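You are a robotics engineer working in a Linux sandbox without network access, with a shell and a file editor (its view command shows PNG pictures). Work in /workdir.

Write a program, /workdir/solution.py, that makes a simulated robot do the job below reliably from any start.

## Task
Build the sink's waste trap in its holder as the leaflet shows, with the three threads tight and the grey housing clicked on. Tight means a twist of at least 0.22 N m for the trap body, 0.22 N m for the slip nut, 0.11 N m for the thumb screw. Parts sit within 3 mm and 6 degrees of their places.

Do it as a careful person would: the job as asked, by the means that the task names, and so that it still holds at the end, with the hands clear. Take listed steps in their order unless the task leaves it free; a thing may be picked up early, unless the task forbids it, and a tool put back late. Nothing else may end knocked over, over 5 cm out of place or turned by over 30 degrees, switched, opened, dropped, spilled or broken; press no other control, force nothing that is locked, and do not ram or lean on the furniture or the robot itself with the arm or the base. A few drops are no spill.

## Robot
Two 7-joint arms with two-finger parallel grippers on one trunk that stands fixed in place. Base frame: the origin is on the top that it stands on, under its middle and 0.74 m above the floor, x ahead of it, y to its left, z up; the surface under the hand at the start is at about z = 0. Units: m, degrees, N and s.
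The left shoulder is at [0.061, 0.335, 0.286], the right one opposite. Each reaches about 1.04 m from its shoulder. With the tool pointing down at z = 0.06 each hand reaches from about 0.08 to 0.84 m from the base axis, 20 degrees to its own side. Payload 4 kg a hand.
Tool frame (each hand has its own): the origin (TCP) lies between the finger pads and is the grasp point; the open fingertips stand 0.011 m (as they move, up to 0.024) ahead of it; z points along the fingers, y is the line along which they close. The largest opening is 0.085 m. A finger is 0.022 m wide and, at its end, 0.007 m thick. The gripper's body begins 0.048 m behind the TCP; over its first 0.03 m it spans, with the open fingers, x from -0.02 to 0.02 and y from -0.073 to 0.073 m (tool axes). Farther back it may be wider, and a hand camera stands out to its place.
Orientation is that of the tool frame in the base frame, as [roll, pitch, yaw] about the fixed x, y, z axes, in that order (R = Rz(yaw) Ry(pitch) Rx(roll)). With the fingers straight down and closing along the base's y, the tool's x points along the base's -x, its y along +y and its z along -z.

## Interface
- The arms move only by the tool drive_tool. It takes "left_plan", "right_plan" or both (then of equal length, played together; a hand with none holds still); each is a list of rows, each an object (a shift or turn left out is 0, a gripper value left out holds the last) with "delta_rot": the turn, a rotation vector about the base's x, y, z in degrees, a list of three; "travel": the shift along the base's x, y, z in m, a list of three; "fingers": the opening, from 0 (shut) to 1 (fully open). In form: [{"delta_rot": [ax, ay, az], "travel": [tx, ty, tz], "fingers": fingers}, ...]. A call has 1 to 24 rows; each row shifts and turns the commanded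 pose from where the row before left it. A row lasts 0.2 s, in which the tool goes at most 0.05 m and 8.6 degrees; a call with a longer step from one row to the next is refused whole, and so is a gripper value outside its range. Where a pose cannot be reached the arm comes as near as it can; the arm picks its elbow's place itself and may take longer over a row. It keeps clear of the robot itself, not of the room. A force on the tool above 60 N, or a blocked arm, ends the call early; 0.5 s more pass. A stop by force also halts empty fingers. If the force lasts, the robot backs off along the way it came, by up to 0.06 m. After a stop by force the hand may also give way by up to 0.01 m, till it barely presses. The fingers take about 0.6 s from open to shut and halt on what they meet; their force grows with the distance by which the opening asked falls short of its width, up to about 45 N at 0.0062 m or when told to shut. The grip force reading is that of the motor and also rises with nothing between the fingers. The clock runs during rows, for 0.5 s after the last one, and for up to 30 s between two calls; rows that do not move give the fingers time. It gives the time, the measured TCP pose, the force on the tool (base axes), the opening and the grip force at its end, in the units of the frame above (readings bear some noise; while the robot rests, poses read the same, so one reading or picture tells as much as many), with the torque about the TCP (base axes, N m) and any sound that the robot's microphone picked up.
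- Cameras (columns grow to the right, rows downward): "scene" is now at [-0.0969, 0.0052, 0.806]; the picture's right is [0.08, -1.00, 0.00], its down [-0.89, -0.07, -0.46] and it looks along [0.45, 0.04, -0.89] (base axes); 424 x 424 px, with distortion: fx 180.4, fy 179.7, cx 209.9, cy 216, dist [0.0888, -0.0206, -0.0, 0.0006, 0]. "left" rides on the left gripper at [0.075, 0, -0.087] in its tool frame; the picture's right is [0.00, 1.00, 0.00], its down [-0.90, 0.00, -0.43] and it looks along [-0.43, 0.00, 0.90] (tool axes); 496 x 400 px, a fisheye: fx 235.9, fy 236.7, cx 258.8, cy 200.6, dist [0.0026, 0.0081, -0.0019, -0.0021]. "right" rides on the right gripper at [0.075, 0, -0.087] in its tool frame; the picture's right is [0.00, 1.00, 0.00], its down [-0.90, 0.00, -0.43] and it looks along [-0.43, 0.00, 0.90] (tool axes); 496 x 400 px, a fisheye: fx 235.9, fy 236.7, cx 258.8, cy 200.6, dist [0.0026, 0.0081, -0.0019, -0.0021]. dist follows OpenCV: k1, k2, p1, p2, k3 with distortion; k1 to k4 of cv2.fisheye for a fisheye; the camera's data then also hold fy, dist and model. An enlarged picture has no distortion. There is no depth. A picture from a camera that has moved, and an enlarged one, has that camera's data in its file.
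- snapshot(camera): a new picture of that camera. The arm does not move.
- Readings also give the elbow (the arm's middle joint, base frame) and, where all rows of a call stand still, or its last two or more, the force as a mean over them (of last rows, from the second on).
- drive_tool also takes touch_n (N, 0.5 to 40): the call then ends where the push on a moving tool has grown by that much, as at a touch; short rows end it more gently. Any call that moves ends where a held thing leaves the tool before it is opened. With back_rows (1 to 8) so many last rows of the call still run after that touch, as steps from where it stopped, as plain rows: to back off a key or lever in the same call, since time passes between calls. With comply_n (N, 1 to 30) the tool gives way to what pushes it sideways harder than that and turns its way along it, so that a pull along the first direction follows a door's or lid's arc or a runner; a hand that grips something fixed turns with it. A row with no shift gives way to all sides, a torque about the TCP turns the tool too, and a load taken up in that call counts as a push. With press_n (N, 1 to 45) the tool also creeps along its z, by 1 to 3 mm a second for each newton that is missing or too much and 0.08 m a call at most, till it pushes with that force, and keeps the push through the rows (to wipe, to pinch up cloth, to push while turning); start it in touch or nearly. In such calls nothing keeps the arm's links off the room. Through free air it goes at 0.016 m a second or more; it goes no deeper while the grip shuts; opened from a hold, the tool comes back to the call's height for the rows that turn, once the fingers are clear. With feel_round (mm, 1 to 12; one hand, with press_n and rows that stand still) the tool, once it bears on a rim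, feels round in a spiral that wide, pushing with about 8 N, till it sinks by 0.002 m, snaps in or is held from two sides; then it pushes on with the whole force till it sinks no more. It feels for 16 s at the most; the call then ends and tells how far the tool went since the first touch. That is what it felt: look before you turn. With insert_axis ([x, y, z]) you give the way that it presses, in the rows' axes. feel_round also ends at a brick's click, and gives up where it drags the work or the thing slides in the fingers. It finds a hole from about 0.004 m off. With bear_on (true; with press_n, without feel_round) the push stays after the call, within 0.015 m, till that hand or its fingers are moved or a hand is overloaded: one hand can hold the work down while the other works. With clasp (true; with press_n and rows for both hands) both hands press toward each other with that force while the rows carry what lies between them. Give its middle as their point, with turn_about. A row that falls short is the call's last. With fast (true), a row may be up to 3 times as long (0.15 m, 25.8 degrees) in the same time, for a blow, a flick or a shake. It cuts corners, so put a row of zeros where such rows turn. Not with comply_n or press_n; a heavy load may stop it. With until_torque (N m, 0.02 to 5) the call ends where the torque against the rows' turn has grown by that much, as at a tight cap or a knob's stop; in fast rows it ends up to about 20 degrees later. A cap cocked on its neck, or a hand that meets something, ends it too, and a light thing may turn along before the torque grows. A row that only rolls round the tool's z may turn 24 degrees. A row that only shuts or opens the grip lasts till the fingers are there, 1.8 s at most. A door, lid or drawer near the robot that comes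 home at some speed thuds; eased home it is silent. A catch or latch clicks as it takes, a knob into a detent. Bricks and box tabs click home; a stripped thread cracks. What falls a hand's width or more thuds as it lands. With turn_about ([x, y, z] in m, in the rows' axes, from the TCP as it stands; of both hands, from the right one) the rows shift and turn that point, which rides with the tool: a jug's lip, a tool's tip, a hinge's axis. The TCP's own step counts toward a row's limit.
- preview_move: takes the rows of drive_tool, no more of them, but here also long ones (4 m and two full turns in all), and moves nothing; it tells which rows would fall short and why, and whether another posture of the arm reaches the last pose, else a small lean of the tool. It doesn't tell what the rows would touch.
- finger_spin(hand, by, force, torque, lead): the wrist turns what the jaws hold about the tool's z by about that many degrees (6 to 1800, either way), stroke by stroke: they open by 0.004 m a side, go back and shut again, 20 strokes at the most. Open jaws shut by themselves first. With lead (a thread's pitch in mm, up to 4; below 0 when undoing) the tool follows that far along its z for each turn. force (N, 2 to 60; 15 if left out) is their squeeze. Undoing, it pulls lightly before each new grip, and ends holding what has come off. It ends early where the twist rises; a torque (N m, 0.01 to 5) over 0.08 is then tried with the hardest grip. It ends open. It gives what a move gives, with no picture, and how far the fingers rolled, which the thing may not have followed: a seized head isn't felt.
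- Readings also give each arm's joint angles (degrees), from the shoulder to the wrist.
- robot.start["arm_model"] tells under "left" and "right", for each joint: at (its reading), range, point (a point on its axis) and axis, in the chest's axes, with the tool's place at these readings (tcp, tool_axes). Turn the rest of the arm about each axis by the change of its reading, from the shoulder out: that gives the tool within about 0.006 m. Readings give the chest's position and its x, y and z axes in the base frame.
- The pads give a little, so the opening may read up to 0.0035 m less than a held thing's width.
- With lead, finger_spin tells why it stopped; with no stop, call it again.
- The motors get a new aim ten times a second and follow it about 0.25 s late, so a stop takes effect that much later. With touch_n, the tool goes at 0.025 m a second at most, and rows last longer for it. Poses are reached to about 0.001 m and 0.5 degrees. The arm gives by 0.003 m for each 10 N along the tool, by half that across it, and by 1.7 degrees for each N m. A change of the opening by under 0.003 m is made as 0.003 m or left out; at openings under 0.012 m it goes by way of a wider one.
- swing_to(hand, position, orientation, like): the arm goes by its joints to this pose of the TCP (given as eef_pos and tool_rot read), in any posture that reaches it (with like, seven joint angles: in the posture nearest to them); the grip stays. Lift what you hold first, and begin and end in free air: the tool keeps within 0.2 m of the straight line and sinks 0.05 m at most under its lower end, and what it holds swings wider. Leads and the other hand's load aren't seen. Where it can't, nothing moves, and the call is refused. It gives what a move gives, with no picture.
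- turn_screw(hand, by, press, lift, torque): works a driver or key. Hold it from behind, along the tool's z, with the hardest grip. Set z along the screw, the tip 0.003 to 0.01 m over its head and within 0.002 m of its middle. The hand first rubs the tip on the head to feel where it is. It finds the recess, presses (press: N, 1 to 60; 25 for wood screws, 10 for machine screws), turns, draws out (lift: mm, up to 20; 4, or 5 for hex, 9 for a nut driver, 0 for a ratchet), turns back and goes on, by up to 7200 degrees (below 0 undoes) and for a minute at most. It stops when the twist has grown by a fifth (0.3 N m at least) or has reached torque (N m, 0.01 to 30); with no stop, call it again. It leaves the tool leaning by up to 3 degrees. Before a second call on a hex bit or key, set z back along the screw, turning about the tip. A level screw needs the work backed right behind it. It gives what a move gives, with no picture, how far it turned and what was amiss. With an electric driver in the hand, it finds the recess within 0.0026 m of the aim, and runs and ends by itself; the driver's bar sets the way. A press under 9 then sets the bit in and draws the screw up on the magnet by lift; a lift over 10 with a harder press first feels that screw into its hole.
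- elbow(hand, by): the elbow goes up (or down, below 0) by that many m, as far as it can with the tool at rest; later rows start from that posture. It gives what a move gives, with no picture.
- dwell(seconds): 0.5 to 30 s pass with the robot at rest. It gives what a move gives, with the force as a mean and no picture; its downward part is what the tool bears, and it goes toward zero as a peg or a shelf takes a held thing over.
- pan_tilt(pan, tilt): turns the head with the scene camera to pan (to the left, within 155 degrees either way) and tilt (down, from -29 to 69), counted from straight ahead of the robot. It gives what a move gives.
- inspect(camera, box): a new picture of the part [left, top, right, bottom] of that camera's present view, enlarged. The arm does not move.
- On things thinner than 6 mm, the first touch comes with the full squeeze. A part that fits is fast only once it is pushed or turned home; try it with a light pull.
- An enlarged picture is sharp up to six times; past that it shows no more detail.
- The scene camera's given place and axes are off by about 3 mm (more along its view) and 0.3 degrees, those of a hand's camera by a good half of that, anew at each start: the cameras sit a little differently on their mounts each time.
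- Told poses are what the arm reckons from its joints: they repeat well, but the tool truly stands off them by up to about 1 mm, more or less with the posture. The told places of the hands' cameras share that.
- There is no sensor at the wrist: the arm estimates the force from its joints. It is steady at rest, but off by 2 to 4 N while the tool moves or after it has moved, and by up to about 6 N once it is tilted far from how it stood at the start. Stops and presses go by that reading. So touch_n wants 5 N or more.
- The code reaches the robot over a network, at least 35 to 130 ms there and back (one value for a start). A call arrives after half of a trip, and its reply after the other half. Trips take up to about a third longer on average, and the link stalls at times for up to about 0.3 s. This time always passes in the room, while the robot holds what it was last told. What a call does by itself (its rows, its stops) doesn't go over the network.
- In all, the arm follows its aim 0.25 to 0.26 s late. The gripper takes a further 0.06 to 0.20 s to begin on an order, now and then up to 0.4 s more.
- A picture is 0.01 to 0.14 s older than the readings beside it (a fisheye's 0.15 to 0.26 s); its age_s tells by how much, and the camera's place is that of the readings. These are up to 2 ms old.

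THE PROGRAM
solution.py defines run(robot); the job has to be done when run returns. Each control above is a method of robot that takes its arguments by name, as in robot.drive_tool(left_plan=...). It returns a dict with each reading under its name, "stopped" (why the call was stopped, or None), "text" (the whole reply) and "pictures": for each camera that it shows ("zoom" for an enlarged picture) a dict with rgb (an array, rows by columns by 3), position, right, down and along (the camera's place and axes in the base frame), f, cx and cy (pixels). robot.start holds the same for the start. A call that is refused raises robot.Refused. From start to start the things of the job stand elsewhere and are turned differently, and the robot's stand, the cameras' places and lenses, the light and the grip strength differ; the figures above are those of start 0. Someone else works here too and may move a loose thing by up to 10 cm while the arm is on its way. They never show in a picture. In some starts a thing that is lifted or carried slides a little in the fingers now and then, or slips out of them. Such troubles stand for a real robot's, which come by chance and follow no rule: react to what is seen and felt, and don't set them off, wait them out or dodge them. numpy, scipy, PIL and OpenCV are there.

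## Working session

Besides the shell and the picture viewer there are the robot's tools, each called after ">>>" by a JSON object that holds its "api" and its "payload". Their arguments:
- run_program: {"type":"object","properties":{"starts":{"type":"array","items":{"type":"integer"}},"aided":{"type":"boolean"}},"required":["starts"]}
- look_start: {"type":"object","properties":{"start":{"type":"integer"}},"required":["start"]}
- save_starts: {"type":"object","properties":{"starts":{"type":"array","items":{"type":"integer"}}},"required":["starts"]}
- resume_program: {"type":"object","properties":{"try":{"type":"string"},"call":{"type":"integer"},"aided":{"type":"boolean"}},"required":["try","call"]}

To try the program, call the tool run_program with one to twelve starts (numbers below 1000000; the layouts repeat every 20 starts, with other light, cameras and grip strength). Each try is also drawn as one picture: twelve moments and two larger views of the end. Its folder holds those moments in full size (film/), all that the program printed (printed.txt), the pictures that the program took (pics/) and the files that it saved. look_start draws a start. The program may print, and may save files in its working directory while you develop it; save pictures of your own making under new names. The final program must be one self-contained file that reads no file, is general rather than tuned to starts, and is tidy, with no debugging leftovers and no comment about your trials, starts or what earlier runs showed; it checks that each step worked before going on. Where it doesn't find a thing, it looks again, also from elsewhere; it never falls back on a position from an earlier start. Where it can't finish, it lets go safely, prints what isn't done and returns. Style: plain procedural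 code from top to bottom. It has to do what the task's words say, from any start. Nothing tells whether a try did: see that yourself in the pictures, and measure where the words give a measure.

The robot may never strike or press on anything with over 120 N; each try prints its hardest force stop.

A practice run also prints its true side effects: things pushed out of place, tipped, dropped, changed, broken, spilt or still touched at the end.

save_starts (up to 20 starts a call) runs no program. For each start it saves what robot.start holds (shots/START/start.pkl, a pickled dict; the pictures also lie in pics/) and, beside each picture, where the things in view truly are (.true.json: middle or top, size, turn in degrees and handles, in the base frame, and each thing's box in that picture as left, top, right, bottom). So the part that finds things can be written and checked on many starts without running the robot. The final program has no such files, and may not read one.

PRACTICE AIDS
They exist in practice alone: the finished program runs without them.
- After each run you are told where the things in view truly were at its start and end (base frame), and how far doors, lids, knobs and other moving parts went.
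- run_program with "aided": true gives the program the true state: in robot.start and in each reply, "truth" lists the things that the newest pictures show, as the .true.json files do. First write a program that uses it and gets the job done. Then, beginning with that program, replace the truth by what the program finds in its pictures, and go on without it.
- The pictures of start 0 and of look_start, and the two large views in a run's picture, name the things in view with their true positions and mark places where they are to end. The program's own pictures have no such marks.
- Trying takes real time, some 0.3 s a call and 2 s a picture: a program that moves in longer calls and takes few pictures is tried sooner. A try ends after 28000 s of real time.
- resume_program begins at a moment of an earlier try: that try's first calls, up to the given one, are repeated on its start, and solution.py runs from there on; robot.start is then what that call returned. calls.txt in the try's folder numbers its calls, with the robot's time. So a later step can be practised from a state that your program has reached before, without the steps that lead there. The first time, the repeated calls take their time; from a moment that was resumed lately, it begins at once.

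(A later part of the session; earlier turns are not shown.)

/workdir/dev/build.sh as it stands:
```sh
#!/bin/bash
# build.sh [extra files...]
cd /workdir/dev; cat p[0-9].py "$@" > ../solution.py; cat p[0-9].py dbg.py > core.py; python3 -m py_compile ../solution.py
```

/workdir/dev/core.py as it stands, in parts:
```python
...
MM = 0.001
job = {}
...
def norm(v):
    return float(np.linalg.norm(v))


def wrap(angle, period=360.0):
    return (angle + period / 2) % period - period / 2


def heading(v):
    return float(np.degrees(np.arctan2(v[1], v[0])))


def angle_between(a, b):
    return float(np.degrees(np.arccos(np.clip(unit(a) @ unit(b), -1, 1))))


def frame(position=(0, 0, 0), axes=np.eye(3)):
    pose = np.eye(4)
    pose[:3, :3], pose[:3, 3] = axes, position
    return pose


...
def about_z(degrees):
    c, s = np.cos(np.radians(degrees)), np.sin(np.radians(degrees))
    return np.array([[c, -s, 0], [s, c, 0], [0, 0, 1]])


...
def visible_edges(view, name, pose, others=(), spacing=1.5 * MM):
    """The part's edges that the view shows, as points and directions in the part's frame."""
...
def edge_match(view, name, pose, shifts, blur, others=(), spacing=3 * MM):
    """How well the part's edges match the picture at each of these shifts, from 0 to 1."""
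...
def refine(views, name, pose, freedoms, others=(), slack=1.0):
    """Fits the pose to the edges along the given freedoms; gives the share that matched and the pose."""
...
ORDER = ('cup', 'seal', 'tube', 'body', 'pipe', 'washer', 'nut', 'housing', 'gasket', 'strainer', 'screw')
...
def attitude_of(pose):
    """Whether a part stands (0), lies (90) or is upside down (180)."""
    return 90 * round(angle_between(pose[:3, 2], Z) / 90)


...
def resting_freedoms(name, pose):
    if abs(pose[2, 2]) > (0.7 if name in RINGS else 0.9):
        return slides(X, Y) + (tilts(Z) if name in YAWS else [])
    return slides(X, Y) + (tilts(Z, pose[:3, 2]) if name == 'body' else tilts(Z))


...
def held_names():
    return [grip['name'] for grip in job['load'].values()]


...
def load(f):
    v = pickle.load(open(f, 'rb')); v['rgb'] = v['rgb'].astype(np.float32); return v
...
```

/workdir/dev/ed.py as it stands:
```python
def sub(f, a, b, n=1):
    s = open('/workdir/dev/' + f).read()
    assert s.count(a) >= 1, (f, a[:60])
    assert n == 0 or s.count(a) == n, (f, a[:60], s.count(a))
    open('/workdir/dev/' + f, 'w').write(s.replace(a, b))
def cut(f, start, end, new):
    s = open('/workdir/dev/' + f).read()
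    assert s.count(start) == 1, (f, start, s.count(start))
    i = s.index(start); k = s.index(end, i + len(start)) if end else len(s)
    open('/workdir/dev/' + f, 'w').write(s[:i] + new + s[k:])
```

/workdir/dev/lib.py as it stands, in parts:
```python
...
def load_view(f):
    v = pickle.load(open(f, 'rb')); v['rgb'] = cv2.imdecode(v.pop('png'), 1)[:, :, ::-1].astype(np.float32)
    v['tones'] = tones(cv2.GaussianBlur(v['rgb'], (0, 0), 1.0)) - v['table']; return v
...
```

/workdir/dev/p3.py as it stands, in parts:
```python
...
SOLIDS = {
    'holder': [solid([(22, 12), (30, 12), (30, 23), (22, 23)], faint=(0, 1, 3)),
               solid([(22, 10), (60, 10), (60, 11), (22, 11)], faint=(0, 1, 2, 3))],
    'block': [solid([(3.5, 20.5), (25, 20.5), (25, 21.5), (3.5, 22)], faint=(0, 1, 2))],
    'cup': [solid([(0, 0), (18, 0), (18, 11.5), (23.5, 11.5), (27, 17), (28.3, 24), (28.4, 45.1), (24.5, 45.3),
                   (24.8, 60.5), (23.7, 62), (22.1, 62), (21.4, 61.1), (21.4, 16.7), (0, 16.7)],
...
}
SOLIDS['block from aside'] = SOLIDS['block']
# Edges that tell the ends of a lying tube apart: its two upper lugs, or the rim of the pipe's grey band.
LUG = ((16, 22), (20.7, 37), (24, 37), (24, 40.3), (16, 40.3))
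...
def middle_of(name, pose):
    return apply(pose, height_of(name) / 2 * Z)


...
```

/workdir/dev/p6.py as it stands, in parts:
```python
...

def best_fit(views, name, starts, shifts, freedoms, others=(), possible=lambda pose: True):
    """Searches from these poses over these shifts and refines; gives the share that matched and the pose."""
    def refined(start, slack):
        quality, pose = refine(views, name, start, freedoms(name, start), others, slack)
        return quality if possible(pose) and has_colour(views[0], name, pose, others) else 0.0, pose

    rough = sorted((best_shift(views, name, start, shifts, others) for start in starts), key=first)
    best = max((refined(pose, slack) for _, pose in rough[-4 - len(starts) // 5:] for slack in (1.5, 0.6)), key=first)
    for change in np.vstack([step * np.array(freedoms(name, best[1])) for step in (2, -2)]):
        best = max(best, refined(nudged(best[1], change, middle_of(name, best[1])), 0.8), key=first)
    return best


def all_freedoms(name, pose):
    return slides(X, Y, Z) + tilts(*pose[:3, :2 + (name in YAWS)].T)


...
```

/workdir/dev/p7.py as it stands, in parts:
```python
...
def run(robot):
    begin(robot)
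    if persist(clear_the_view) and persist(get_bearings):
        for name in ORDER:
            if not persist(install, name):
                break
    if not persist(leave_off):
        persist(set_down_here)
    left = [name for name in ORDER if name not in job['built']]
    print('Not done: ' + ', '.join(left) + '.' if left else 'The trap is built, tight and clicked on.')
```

```bash
cd /workdir/dev; cat p5.py
```

```text
# ---------------------------------------------------------------- finding things

CELL = 1.25 * MM
TALLEST = 0.15
LOOKOUTS = ((0.14, 0.55), (0.2, 0.02), (0.36, 0.28), (0.38, -0.12), (0.2, -0.3), (0.06, 0.17), (0.06, -0.17),
            (0.45, 0.55), (0.45, -0.45), (0.12, -0.58), (0.58, 0.1))


def top_view(views, low, high, cell=CELL):
    """Pictures from one place, redrawn as a camera there would see the table if it looked straight down."""
    eye = views[-1]['pose'][:3, 3]
    xs, ys = np.arange(high[0], low[0], -cell), np.arange(high[1], low[1], -cell)
    table = np.dstack([*np.meshgrid(xs, ys, indexing='ij'), np.zeros((len(xs), len(ys)))])
    total, weight = np.zeros(table.shape, np.float32), np.zeros(table.shape[:2], np.float32)
    for view in views:
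        pixels = project(view, table).astype(np.float32)
        inset = np.minimum(pixels, np.array(view['rgb'].shape[1::-1]) - 1 - pixels).min(2)
        share = np.clip(inset, 0, 20) * (view['f'][0] / 500) ** 4
        total += cv2.remap(view['rgb'], pixels, None, cv2.INTER_CUBIC) * share[..., None]
        weight += share
    return {'pose': frame(eye, np.c_[-Y, -X, -Z]), 'f': np.full(2, eye[2] / cell), 'model': None, 'dist': None,
            'middle': (high - eye[:2])[::-1] / cell, 'rgb': np.clip(total / (weight[..., None] + 1e-9), 0, 255),
            'shown': weight > 0, 'sharp': weight > 5, 'table': table, 'cell': cell, 'boxes': ()}


def tones(rgb):
    """Brightness, redness and yellowness, all as logarithms."""
    r, g, b = np.moveaxis(np.log(rgb + 6), -1, 0)
    return np.stack([(r + g + b) / 3, r - g, g - b], -1)


def against_table(view):
    """The view's tones less those of the bare table, which are fitted as a smooth surface."""
    tone = tones(cv2.GaussianBlur(view['rgb'], (0, 0), 0.8))
    coarse, shown = tone[::8, ::8], view['shown'][::8, ::8]
    x, y, _ = np.moveaxis(view['table'][::8, ::8], -1, 0)
    wood = shown & (coarse[..., 1] > 0.03) & (coarse[..., 2] > 0.12) & (x > 0) & (x < 0.42)
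    table = usual = np.median(coarse[wood], 0)
    x, y = x - x[wood].mean(), y - y[wood].mean()
    terms = np.dstack([x ** 0, x, y, x * x, x * y, y * y]).reshape(-1, 6)
    for _ in range(4):
        miss = (coarse - table) / (0.3, 0.05, 0.08)
        weighted = terms.T * (np.exp(-(miss ** 2).sum(2)) * shown).ravel()
        normal = weighted @ terms + np.diag([0, 1, 1, 3, 3, 3]) * 3
        factors = np.linalg.solve(normal, weighted @ (coarse - usual).reshape(-1, 3))
        table = usual + (terms @ factors).reshape(coarse.shape)
    return tone - cv2.resize(table.astype(np.float32), tone.shape[1::-1])


def disc(view, radius):
    return cv2.getStructuringElement(cv2.MORPH_ELLIPSE, (2 * round(radius / view['cell']) + 1,) * 2)


def shadow_of(view, balls):
    """The part of a top view that these balls cover."""
    cover = np.zeros(view['shown'].shape, np.uint8)
    balls = balls[view['pose'][2, 3] - balls[:, 2] > 2.5 * balls[:, 3]]
    for ball, pixel in zip(balls, project(view, balls[:, :3])):
        radius = ball[3] / MM * pixels_per_mm(view, ball[:3]) * 1.15
        cv2.circle(cover, pixel.round().astype(int).tolist(), int(radius) + 1, 1, -1)
    return cover.astype(bool)


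def post_balls(posts):
    rods = [rod((x, y, bottom), (x, y, top), radius) for x, y, radius, bottom, top in posts]
    return np.vstack([np.zeros((0, 4)), *rods])


def read_table(view):
    """Adds to a top view where it shows the robot, and where anything else than the bare table."""
    view['tones'] = against_table(view)
    bright, red, yellow = np.moveaxis(view['tones'], -1, 0)
    hue = np.hypot(red / 0.085, (yellow - 0.15 * np.minimum(bright, 0)) / 0.13)
    view['oddness'] = np.max([hue, bright / -0.7, bright / 0.45], 0) * view['shown']
    things = view['oddness'] > 1
    view['things'] = things.astype(np.float32)
    robot = [body_balls(hand) for hand in HANDS] + [post_balls(fixed_posts()[fixed_posts()[:, 4] < 0.35])]
    view['robot'] = shadow_of(view, np.vstack(robot))
    view['shore'] = cv2.distanceTransform((things | ~view['shown']).astype(np.uint8), cv2.DIST_L2, 3)
    return view


def likeness(view, shade):
    """For each pixel, how near its colour is to this shade."""
    if shade not in view:
        middle, spread = np.array(SHADES[shade], np.float32)
        near = np.exp(-0.5 * (((view['tones'] - middle) / spread) ** 2).sum(2))
        view[shade] = cv2.dilate(near * view.get('shown', True), np.ones((2, 2)))
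    return view[shade]


def skin_points(view, name, pose):
    """Points spread evenly over what the view shows of the part's main solid."""
    corners, eye = SOLIDS[name][0]['corners'], view['pose'][:3, 3]
    points, areas = [], []
    for a, b in zip(corners, np.roll(corners, -1, 0)):
        out = unit(np.array([b[1] - a[1], a[0] - b[0]]))
        for radius, height in line_points(a, b, 0.012)[0] + 0.3 * MM * out:
            ring = ring_points(radius, height, 16)[0]
            normals = (unit(ring * [1, 1, 0]) * out[0] + out[1] * Z) @ pose[:3, :3].T
            facing = (normals * unit(eye - apply(pose, ring))).sum(1) * (normals[:, 2] > -0.1)
            points.append(ring)
            areas.append(np.maximum(facing, 0) * (1.3 + normals[:, 2]) * radius * min(norm(b - a), 0.012))
    points, areas = np.vstack(points), np.concatenate(areas)
    areas = np.cumsum(areas * unhidden(apply(pose, points), eye, [(name, pose)], ()))
    return points[np.searchsorted(areas, (np.arange(32) + 0.5) / 32 * areas[-1])]


def attitudes(name):
    """The poses in which a part may rest over the origin: as it is laid out, or else any way."""
    handled = name in job['handled']
    if name in RINGS:
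        leans = (22, range(0, 360, 45)), (55, range(0, 360, 30)), (88, range(0, 180, 15))
        leaning = [on_table(name, turn(about_z(yaw)[:, 1], tilt), 0) for tilt, yaws in leans for yaw in yaws]
        return [frame(RAIL * Z)] + [frame(), *leaning] * handled
    standing = [frame(axes=about_z(yaw)) for yaw in YAWS.get(name, [0])]
    if name in FOOTPRINTS or not (handled or name in ('body', 'screw')):
        return standing
    lying = [on_table(name, about_y(slant) @ about_z(roll), 0) for roll in ((79, -79) if name == 'body' else (0,))
             for slant in SLANTS.get(name, (90,))[:1 + handled]]
    lying = [frame(axes=about_z(yaw)) @ pose for yaw in range(0, 360, 15) for pose in lying]
    inverted = [pose @ on_table(name, about_y(180), 0) for pose in standing if name not in END_MARKS]
    return lying + handled * (inverted + standing * (name != 'screw'))


def resting_freedoms(name, pose):
    if abs(pose[2, 2]) > (0.7 if name in RINGS else 0.9):
        return slides(X, Y) + (tilts(Z) if name in YAWS else [])
    return slides(X, Y) + (tilts(Z, pose[:3, 2]) if name == 'body' else tilts(Z))


def colour_match(view, name, pose, shifts):
    pixels = project(view, apply(pose, skin_points(view, name, pose)) + shifts[:, None])
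    colour = sample(likeness(view, COLOURS[name]), pixels).mean(1)
    if name == 'holder':
        pixels = project(view, apply(pose, ring_points(0.039, 0.012, 24)[0]) + shifts[:, None])
        colour *= np.minimum(3 * sample(likeness(view, 'brown'), pixels).mean(1), 1)
    return colour


def outline(view, name, pose):
    """The convex outline of the part in a view, in pixels."""
    return cv2.convexHull(project(view, rim_points(name, pose)).astype(np.float32))[:, 0]


def share_around(view, mask, name, pose, shifts):
    """How much of the picture just around the part lies in a mask."""
    corners, middle = outline(view, name, pose), middle_of(name, pose)
    ends = np.roll(corners, -1, 0)
    lengths = np.cumsum(np.linalg.norm(ends - corners, axis=1))
    marks = (np.arange(24) + 0.5) / 24 * lengths[-1]
    k = np.searchsorted(lengths, marks)
    along = unit(ends - corners)[k]
    halo = ends[k] - along * (lengths[k] - marks)[:, None]
    halo += np.c_[along[:, 1], -along[:, 0]] * 6 * pixels_per_mm(view, middle * [1, 1, 0])
    moves = project(view, middle + shifts) - project(view, middle)
    return sample(mask, halo + moves[:, None]).mean(1)


def match(view, name, pose, shifts, blur):
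    """How well colour, edges and surroundings fit the part at each of these shifts."""
    crowded = share_around(view, view['things'], name, pose, shifts)
    scores = np.sqrt(colour_match(view, name, pose, shifts)) * (1 - 0.7 * crowded)
    best = np.argsort(-scores)[:400]
    edges = np.zeros(len(shifts))
    edges[best] = edge_match(view, name, pose, shifts[best], blur, spacing=4 * MM)
    return scores * edges


def judged(view, name, pose):
    """A pose near this one that matches the top view best, as (score, name, pose)."""
    pose = refine([view], name, pose, resting_freedoms(name, pose), slack=3.0)[1]
    if name == 'holder':
        pose = frame(pose[:3, 3], about_z(wrap(heading(pose[:3, 0]), 60)))
    return match(view, name, pose, np.zeros((1, 3)), 1.0)[0] / USUAL_MATCH[name], name, pose


def covered(view, margin):
    """The part of a top view that the known things cover."""
    cover = np.zeros(view['shown'].shape, np.uint8)
    for name, pose in job['poses'].items():
        if name in FOOTPRINTS:
            cover |= shadow_of(view, post_balls(part_posts(name, pose)))
        else:
            cv2.fillConvexPoly(cover, outline(view, name, pose).round().astype(np.int32), 1)
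    return cv2.dilate(cover, disc(view, margin)).astype(bool)


def sightings(view, name, anywhere=False):
    """The places where the top view may show the part, as (score, name, pose); anywhere, also on other things."""
    size = 2 * round(radius_of(name) / view['cell']) + 1
    known = covered(view, 3 * MM) & (not anywhere)
    share = cv2.blur(likeness(view, COLOURS[name]) * ~known, (size, size))
    hidden = cv2.erode(view['robot'].astype(np.uint8), disc(view, 0.025)) | known | ~view['sharp']
    likely = (share > LEAST_SHARE.get(name, 0.17)) & (view['shore'] * view['cell'] < 0.04) & (hidden == 0)
    step = 2 if name == 'screw' else 3
    spots = view['table'][::step, ::step].reshape(-1, 3)
    pixels = project(view, spots + min(height_of(name) / 2, 0.028) * Z)
    spots = spots[(sample(likely.astype(np.float32), pixels) > 0.5) & in_picture(view, pixels) & (spots[:, 0] < 0.68)]
    taken = [(*place[:2], 0.015) for doubted, place in job['doubts'] if doubted == name]
    for x, y, radius in taken + list(job['bystanders'][:, :3]) * (name in job['last_seen']):
        spots = spots[np.hypot(spots[:, 0] - x, spots[:, 1] - y) > radius]
    patches = np.unique((spots / 0.2).round(), axis=0, return_inverse=True)[1].ravel()
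    rough = []
    for patch in np.unique(patches):
        middle = spots[patches == patch].mean(0)
        for attitude in attitudes(name):
            pose, shifts = shifted(attitude, middle), spots[patches == patch] - middle
            scores = match(view, name, pose, shifts, 1.7)
            rough += [(scores[k], shifted(pose, shifts[k])) for k in np.argsort(-scores)[:40:3]]
    chosen = []
    for _, pose in sorted(rough, key=first, reverse=True):
        if len(chosen) < 6 and all(norm((pose - p)[:3] * [0.02, 0.02, 0.02, 1]) > 0.012 for p in chosen):
            chosen.append(pose)
    return [judged(view, name, pose) for pose in chosen]


def identify(view):
    """Looks in a top view for everything whose place is not known; the surest finds come first."""
    for least, later in ((0.8, ['tube', 'screw']), (0.56, ['tube', 'screw']), (0.56, [])):
        found = [option for name in missing() if name not in later for option in sightings(view, name)]
        for score, name, pose in sorted(found, key=first, reverse=True):
            if score > least and name in missing() and thing_of_its_own(view, name, pose, score):
                job['poses'][name] = pose
                job['unproven'].add(name)


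def thing_of_its_own(view, name, pose, score):
    """Whether a find is more than a known thing seen again; a sure one may stand in front of another."""
    known = np.vstack([fixed_posts(), *[part_posts(*thing) for thing in job['poses'].items()]])
    in_front = score > 0.7 and gap_to_posts(part_balls(name, pose), known) > 0
    return share_under(view, covered(view, MM), name, pose) < (0.65 if in_front else 0.4)


def share_under(view, mask, name, pose):
    return sample(mask.astype(np.float32), project(view, apply(pose, skin_points(view, name, pose)))).mean()


def missing():
    return [name for name in USUAL_MATCH if name not in job['poses'] and name not in held_names()]


def rail_posts():
    """The thin rest of the rings, which lies along the line through them."""
    places = [job['poses'][name][:3, 3] for name in RINGS if name in job['poses'] and name not in job['handled']]
    if len(places) == 3:
        along = unit(places[2] - places[0])
        line = np.linspace(places[0] - 0.027 * along, places[2] + 0.027 * along, 22)
        job['rail'] = np.array([(x, y, 0.011, 0, RAIL) for x, y, _ in line])
    return job['rail']


def printed_sheets(view):
    """Where a top view shows the leaflets on their stands, by their print, and all that lies behind them."""
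    def box(depth, width):
        return np.ones((int(depth / view['cell']) | 1, int(width / view['cell']) | 1), np.uint8)

    ink = cv2.morphologyEx(view['tones'][..., 0], cv2.MORPH_BLACKHAT, box(0, 0.016)) > 0.12
    ink = cv2.morphologyEx((ink & ~view['known']).astype(np.uint8), cv2.MORPH_OPEN, box(4 * MM, 0))
    text = cv2.morphologyEx(ink * (view['table'][..., 0] > 0.38), cv2.MORPH_CLOSE, box(0.02, 0.15))
    sheets = cv2.dilate(cv2.morphologyEx(text, cv2.MORPH_OPEN, box(0.11, 0.24)), box(0.012, 0.03))
    return np.maximum.accumulate(sheets[::-1], 0)[::-1]


def strange_things(view):
    """Where a top view shows any thing; where one that is neither known nor a mere shadow; and how large that is."""
    view['known'] = view.get('known', view['robot']) | covered(view, 6 * MM) | shadow_of(view, post_balls(rail_posts()))
    view['sheets'] = printed_sheets(view)
    things = np.maximum(cv2.morphologyEx(view['things'], cv2.MORPH_OPEN, disc(view, 2.5 * MM)), view['sheets'])
    things = cv2.morphologyEx(things, cv2.MORPH_CLOSE, disc(view, 6 * MM)).astype(np.uint8)
    _, holes, sizes, _ = cv2.connectedComponentsWithStats(1 - things)
    things |= (sizes[:, cv2.CC_STAT_AREA] * view['cell'] ** 2 < 0.004)[holes]
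    patches = ndimage.label(cv2.morphologyEx(things * ~view['known'], cv2.MORPH_OPEN, disc(view, 5 * MM)))[0]
    plain = cv2.erode((view['oddness'] > 1.45).astype(np.uint8), disc(view, 2.5 * MM))
    sizes = np.sqrt(np.bincount(patches.ravel())[patches]) * view['cell']
    real = np.isin(patches, np.setdiff1d(patches[plain > 0], 0)) & (sizes > 0.014)
    return things, real.astype(np.uint8), sizes


def wall_posts(back):
    """The sill and the window behind the table."""
    return np.array([(back + depth, y, 0.1, 0, top) for depth, top in ((0.1, 0.18), (0.2, 1.0))
                     for y in np.arange(-0.9, 0.91, 0.06)])


def greatest_heights(view, things, feet):
    """How tall a thing on each of these spots can be, if it is to stay within what the view shows of things."""
    room = (cv2.dilate(things, disc(view, 4 * MM)) | ~view['shown']).astype(np.float32)
    heights = np.arange(0.006, 0.28, 0.006)
    filled = sample(room, project(view, feet[:, None] + heights[:, None] * Z)) > 0.5
    return 0.006 + 0.006 * np.cumprod(filled, axis=1).sum(1)


def clutter_in(view):
    """Whatever else is on the table, as posts that are as tall as the picture allows.

    A large sheet is a leaflet on its stand, which slopes away from its near edge up to the wall.
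    """
    things, strange, sizes = strange_things(view)
    large = cv2.morphologyEx(strange * (likeness(view, 'blue') < 0.1), cv2.MORPH_OPEN, disc(view, 0.05))
    leaflet = cv2.dilate(large | view['sheets'], disc(view, 0.025)) > 0
    x = view['table'][..., 0]
    near_edge = np.maximum.accumulate(np.where(strange | view['sheets'], -1, x)[::-1], 0)[::-1]
    tallest = np.where(leaflet, 0.008 + 1.75 * (x - near_edge), np.minimum(3 * sizes, TALLEST))
    inland = cv2.distanceTransform(strange, cv2.DIST_L2, 3) * view['cell']
    back = x[view['sheets'] > 0].min(initial=0.53) + 0.19
    posts = [wall_posts(back)]
    for step, zone in ((7, inland < 0.04), (28, inland > 0.03)):
        cells = (strange * zone * (x > 0) * (x < back + 0.02))[::step, ::step] > 0
        feet = view['table'][::step, ::step][cells]
        tops = np.minimum(greatest_heights(view, things, feet), tallest[::step, ::step][cells])
        size = np.full(len(feet), 0.75 * step * view['cell'])
        posts.append(np.c_[feet[:, :2], size, 0 * size, tops])
    return np.vstack(posts)


def held_names():
    return [grip['name'] for grip in job['load'].values()]


def recheck(view):
    """Forgets the loose things that a top view shows to have left their places."""
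    for name, pose in list(job['poses'].items()):
        if name != 'holder' and not in_trap(name):
            del job['poses'][name]
            hidden = share_under(view, covered(view, MM) | view['robot'] | ~view['sharp'], name, pose) > 0.3
            if hidden or judged(view, name, pose)[0] > 0.5:
                job['poses'][name] = pose
            else:
                job['last_seen'][name] = pose[:3, 3]


def survey():
    """Looks the whole table over with the head camera."""
    for hand in HANDS:
        park(hand)
    act('pan_tilt', pan=0, tilt=63)
    wide = snapshot('scene')
    job['head_axes'] = wide['told'][:3, :3]
    tiles = [enlarge('scene', [(x + a, y + b, 0) for a in (-0.21, 0.21) for b in (-0.2, 0.2)], wide)
             for x in (0.1, 0.48) for y in (-0.46, -0.1, 0.26, 0.6)]
    view = job['overview'] = read_table(top_view([wide, *tiles], np.array([-0.15, -0.85]), np.array([0.85, 0.9])))
    recheck(view)
    identify(view)
    job['clutter'] = clutter_in(view)
    return view


def visit(hands, tools):
    """Takes an empty hand to the first of these tool poses that has room; gives that hand, or None."""
    for tool in tools:
        for hand in hands:
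            room, joints = posture(hand, [tool], tool_balls(hand), obstacles(), joints_of(hand))
            if room > 0.01 and hand not in job['load']:
                travel(hand, joints, tool)
                return hand
    return None


def look_from_above(spot, heights, back=0.0):
    """Takes a hand's camera over a spot of the table, or that far back from it; gives that hand, or None."""
    tools = [frame([*spot[:2], height] - downward(yaw) @ (CAMERA_MOUNT - back * X), downward(yaw))
             for height in heights for yaw in (0, 45, -45, 90, -90, 135, -135, 180)]
    return visit(sorted(HANDS, key=lambda h: norm((shoulder(h) - spot)[:2])), tools)


def look_down(spot):
    """Looks at a piece of the table with a hand camera, for what the head cannot see; gives the view, if any."""
    spot = np.array([*spot[:2], 0])
    hand = look_from_above(spot, (0.42,))
    if not hand:
        return None
    views = [snapshot(hand), enlarge(hand, [spot + (a, b, 0) for a in (-0.2, 0.2) for b in (-0.2, 0.2)])]
    view = read_table(top_view(views, spot[:2] - 0.33, spot[:2] + 0.33))
    view['sharp'] &= np.abs(view['table'] - spot).max(2) < 0.23
    identify(view)
    job['clutter'] = clutter_in(job['overview'])
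    return view


def trim_clutter(spot):
    """Looks from above at the things around a spot, which may be smaller than they seemed from the head."""
    view = look_down(spot)
    near = np.abs(job['clutter'][:, :2] - spot[:2]).max(1) < 0.15
    if view and near.any():
        tops = greatest_heights(view, strange_things(view)[0], job['clutter'][near, :3] * [1, 1, 0])
        job['clutter'][near, 4] = np.minimum(job['clutter'][near, 4], tops)
```

```bash
cd /workdir/dev; python3 - <<'E'
from ed import *
sub('p3.py', "SOLIDS['block from aside'] = SOLIDS['block']\n", "SOLIDS.update({'block from aside': SOLIDS['block'], 'outlet': SOLIDS['body'][1:]})\n")
sub('p6.py', '''def best_fit(views, name''', '''def turned_to_outlet(view, pose, others):
    """A standing body's pose, turned about its axis to where the view shows the most of an outlet."""
    def evidence(option):
        hiding = [('body', option), *others]
        count = len(visible_edges(view, 'outlet', option, hiding, 3 * MM)[0])
        return count * (edge_match(view, 'outlet', option, np.zeros((1, 3)), 0.8, hiding)[0] - 0.25)

    return max((pose @ frame(axes=about_z(spin)) for spin in range(0, 360, 3)), key=evidence)


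def best_fit(views, name''')
sub('p6.py', '''    for change in np.vstack([step * np.array(freedoms(name, best[1])) for step in (2, -2)]):
''', '''    if name == 'body' and attitude_of(best[1]) != 90:
        best = max(best, refined(turned_to_outlet(views[0], best[1], others), 1.5), key=first)
    for change in np.vstack([step * np.array(freedoms(name, best[1])) for step in (2, -2)]):
''')
E
cat > y2.py <<'E'
from lib import *
bad=0;n=0;ts=[]
for f in sorted(glob.glob('/workdir/runs/0[5-7]*_start*/v*_body.pkl')):
    if int(f.split('/')[3][:3])<59: continue
    v=pickle.load(open(f,'rb')); t=v['truth'].get('trap body')
    if not t or t['tilt']>20: continue
    name,pose,others=v['items'][0]
    if attitude_of(pose) or norm((middle_of(name,pose)-t['centre'])[:2])>0.025: continue
    v=load_view(f); job['poses']=v['poses']
    t0=time.time(); p=turned_to_outlet(v,pose,others); ts.append(time.time()-t0)
    fr=resting_freedoms('body',p) if 'held' not in f else all_freedoms('body',p)
    q1,p=refine([v],'body',p,fr,others,1.5); q0=refine([v],'body',pose,fr,others,0.6)[0]
    e0=wrap(heading(pose[:3,0])-t['yaw']); e1=wrap(heading(p[:3,0])-t['yaw']); n+=1
    if abs(e0)>3 or abs(e1)>3: print(f[14:], f'old {e0:.0f} q {q0:.2f} new {e1:.0f} q {q1:.2f}')
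print(n,np.mean(ts))
E
OMP_NUM_THREADS=1 python3 y2.py
```

```text
059_start41/v0217_held_body.pkl old -1 q 0.73 new -61 q 0.74
059_start45/v0270_held_body.pkl old 0 q 0.64 new -56 q 0.61
059_start45/v0274_held_body.pkl old -1 q 0.65 new -61 q 0.64
059_start52/v0209_body.pkl old 5 q 0.37 new 5 q 0.38
059_start54/v0213_held_body.pkl old 4 q 0.49 new 4 q 0.51
059_start54/v0243_body.pkl old 91 q 0.60 new -0 q 0.59
059_start58/v0311_body.pkl old 3 q 0.52 new 3 q 0.52
059_start59/v0272_held_body.pkl old 5 q 0.58 new 2 q 0.57
061_start49/v0199_held_body.pkl old 11 q 0.54 new 1 q 0.50
061_start49/v0208_body.pkl old 3 q 0.63 new 3 q 0.63
061_start50/v0168_body.pkl old 5 q 0.50 new 5 q 0.50
061_start68/v0225_held_body.pkl old -3 q 0.60 new 3 q 0.55
061_start68/v0234_body.pkl old 7 q 0.43 new 7 q 0.43
065_start120/v0367_held_body.pkl old -1 q 0.68 new -148 q 0.66
065_start120/v0371_held_body.pkl old -1 q 0.70 new 80 q 0.70
065_start120/v0382_body.pkl old 27 q 0.60 new -0 q 0.63
065_start121/v0274_body.pkl old 4 q 0.54 new 4 q 0.54
065_start121/v0359_body.pkl old 5 q 0.52 new 5 q 0.52
065_start122/v0374_body.pkl old -3 q 0.68 new -3 q 0.68
065_start123/v0283_held_body.pkl old 3 q 0.61 new 4 q 0.59
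065_start123/v0313_held_body.pkl old -0 q 0.74 new -74 q 0.75
065_start123/v0320_body.pkl old -9 q 0.67 new 0 q 0.71
065_start125/v0313_body.pkl old 4 q 0.47 new 4 q 0.47
065_start126/v0279_body.pkl old 4 q 0.58 new 4 q 0.58
071_start201/v0176_body.pkl old 4 q 0.47 new 4 q 0.47
071_start201/v0191_held_body.pkl old -0 q 0.73 new 150 q 0.71
071_start201/v0195_held_body.pkl old -1 q 0.73 new -91 q 0.74
071_start203/v0196_held_body.pkl old 0 q 0.76 new 132 q 0.74
071_start205/v0218_body.pkl old 3 q 0.55 new 3 q 0.55
071_start207/v0166_held_body.pkl old 5 q 0.62 new 5 q 0.62
071_start209/v0214_body.pkl old 3 q 0.53 new 3 q 0.53
071_start213/v0165_held_body.pkl old 0 q 0.47 new -125 q 0.54
071_start213/v0174_body.pkl old 3 q 0.56 new 3 q 0.56
071_start215/v0160_held_body.pkl old 11 q 0.46 new 11 q 0.47
071_start219/v0178_held_body.pkl old 5 q 0.59 new 1 q 0.53
071_start228/v0246_body.pkl old 3 q 0.61 new 3 q 0.61
073_start305/v0210_held_body.pkl old -42 q 0.49 new 1 q 0.46
073_start305/v0219_body.pkl old -59 q 0.63 new 3 q 0.63
073_start305/v0229_body.pkl old -34 q 0.54 new -1 q 0.73
073_start305/v0238_held_body.pkl old -37 q 0.51 new -0 q 0.73
073_start305/v0242_held_body.pkl old -36 q 0.52 new -0 q 0.75
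353 0.3444601773540292
```

```bash
cd /workdir/dev; python3 - <<'E'
from ed import *
sub('p6.py', '''    if name == 'body' and attitude_of(best[1]) != 90:
        best = max(best, refined(turned_to_outlet(views[0], best[1], others), 1.5), key=first)
''', '''    if name == 'body' and name not in held_names() and attitude_of(best[1]) != 90:
        turned = refined(turned_to_outlet(views[0], best[1], others), 1.5)
        best = turned if turned[0] > best[0] - 0.05 else best
''')
sub('p7.py', '''    left = [name for name in ORDER if name not in job['built']]
''', '''    left = [name for name in ORDER if name not in job['built']]
    if 'body' not in left and angle_between(job['poses']['body'][:3, 0], -job['poses']['holder'][:3, 1]) > 9:
        left.append('the outlet in line with the holder')
''')
E
echo none > until.txt; ./build.sh log.py
```

```text
(no output)
```

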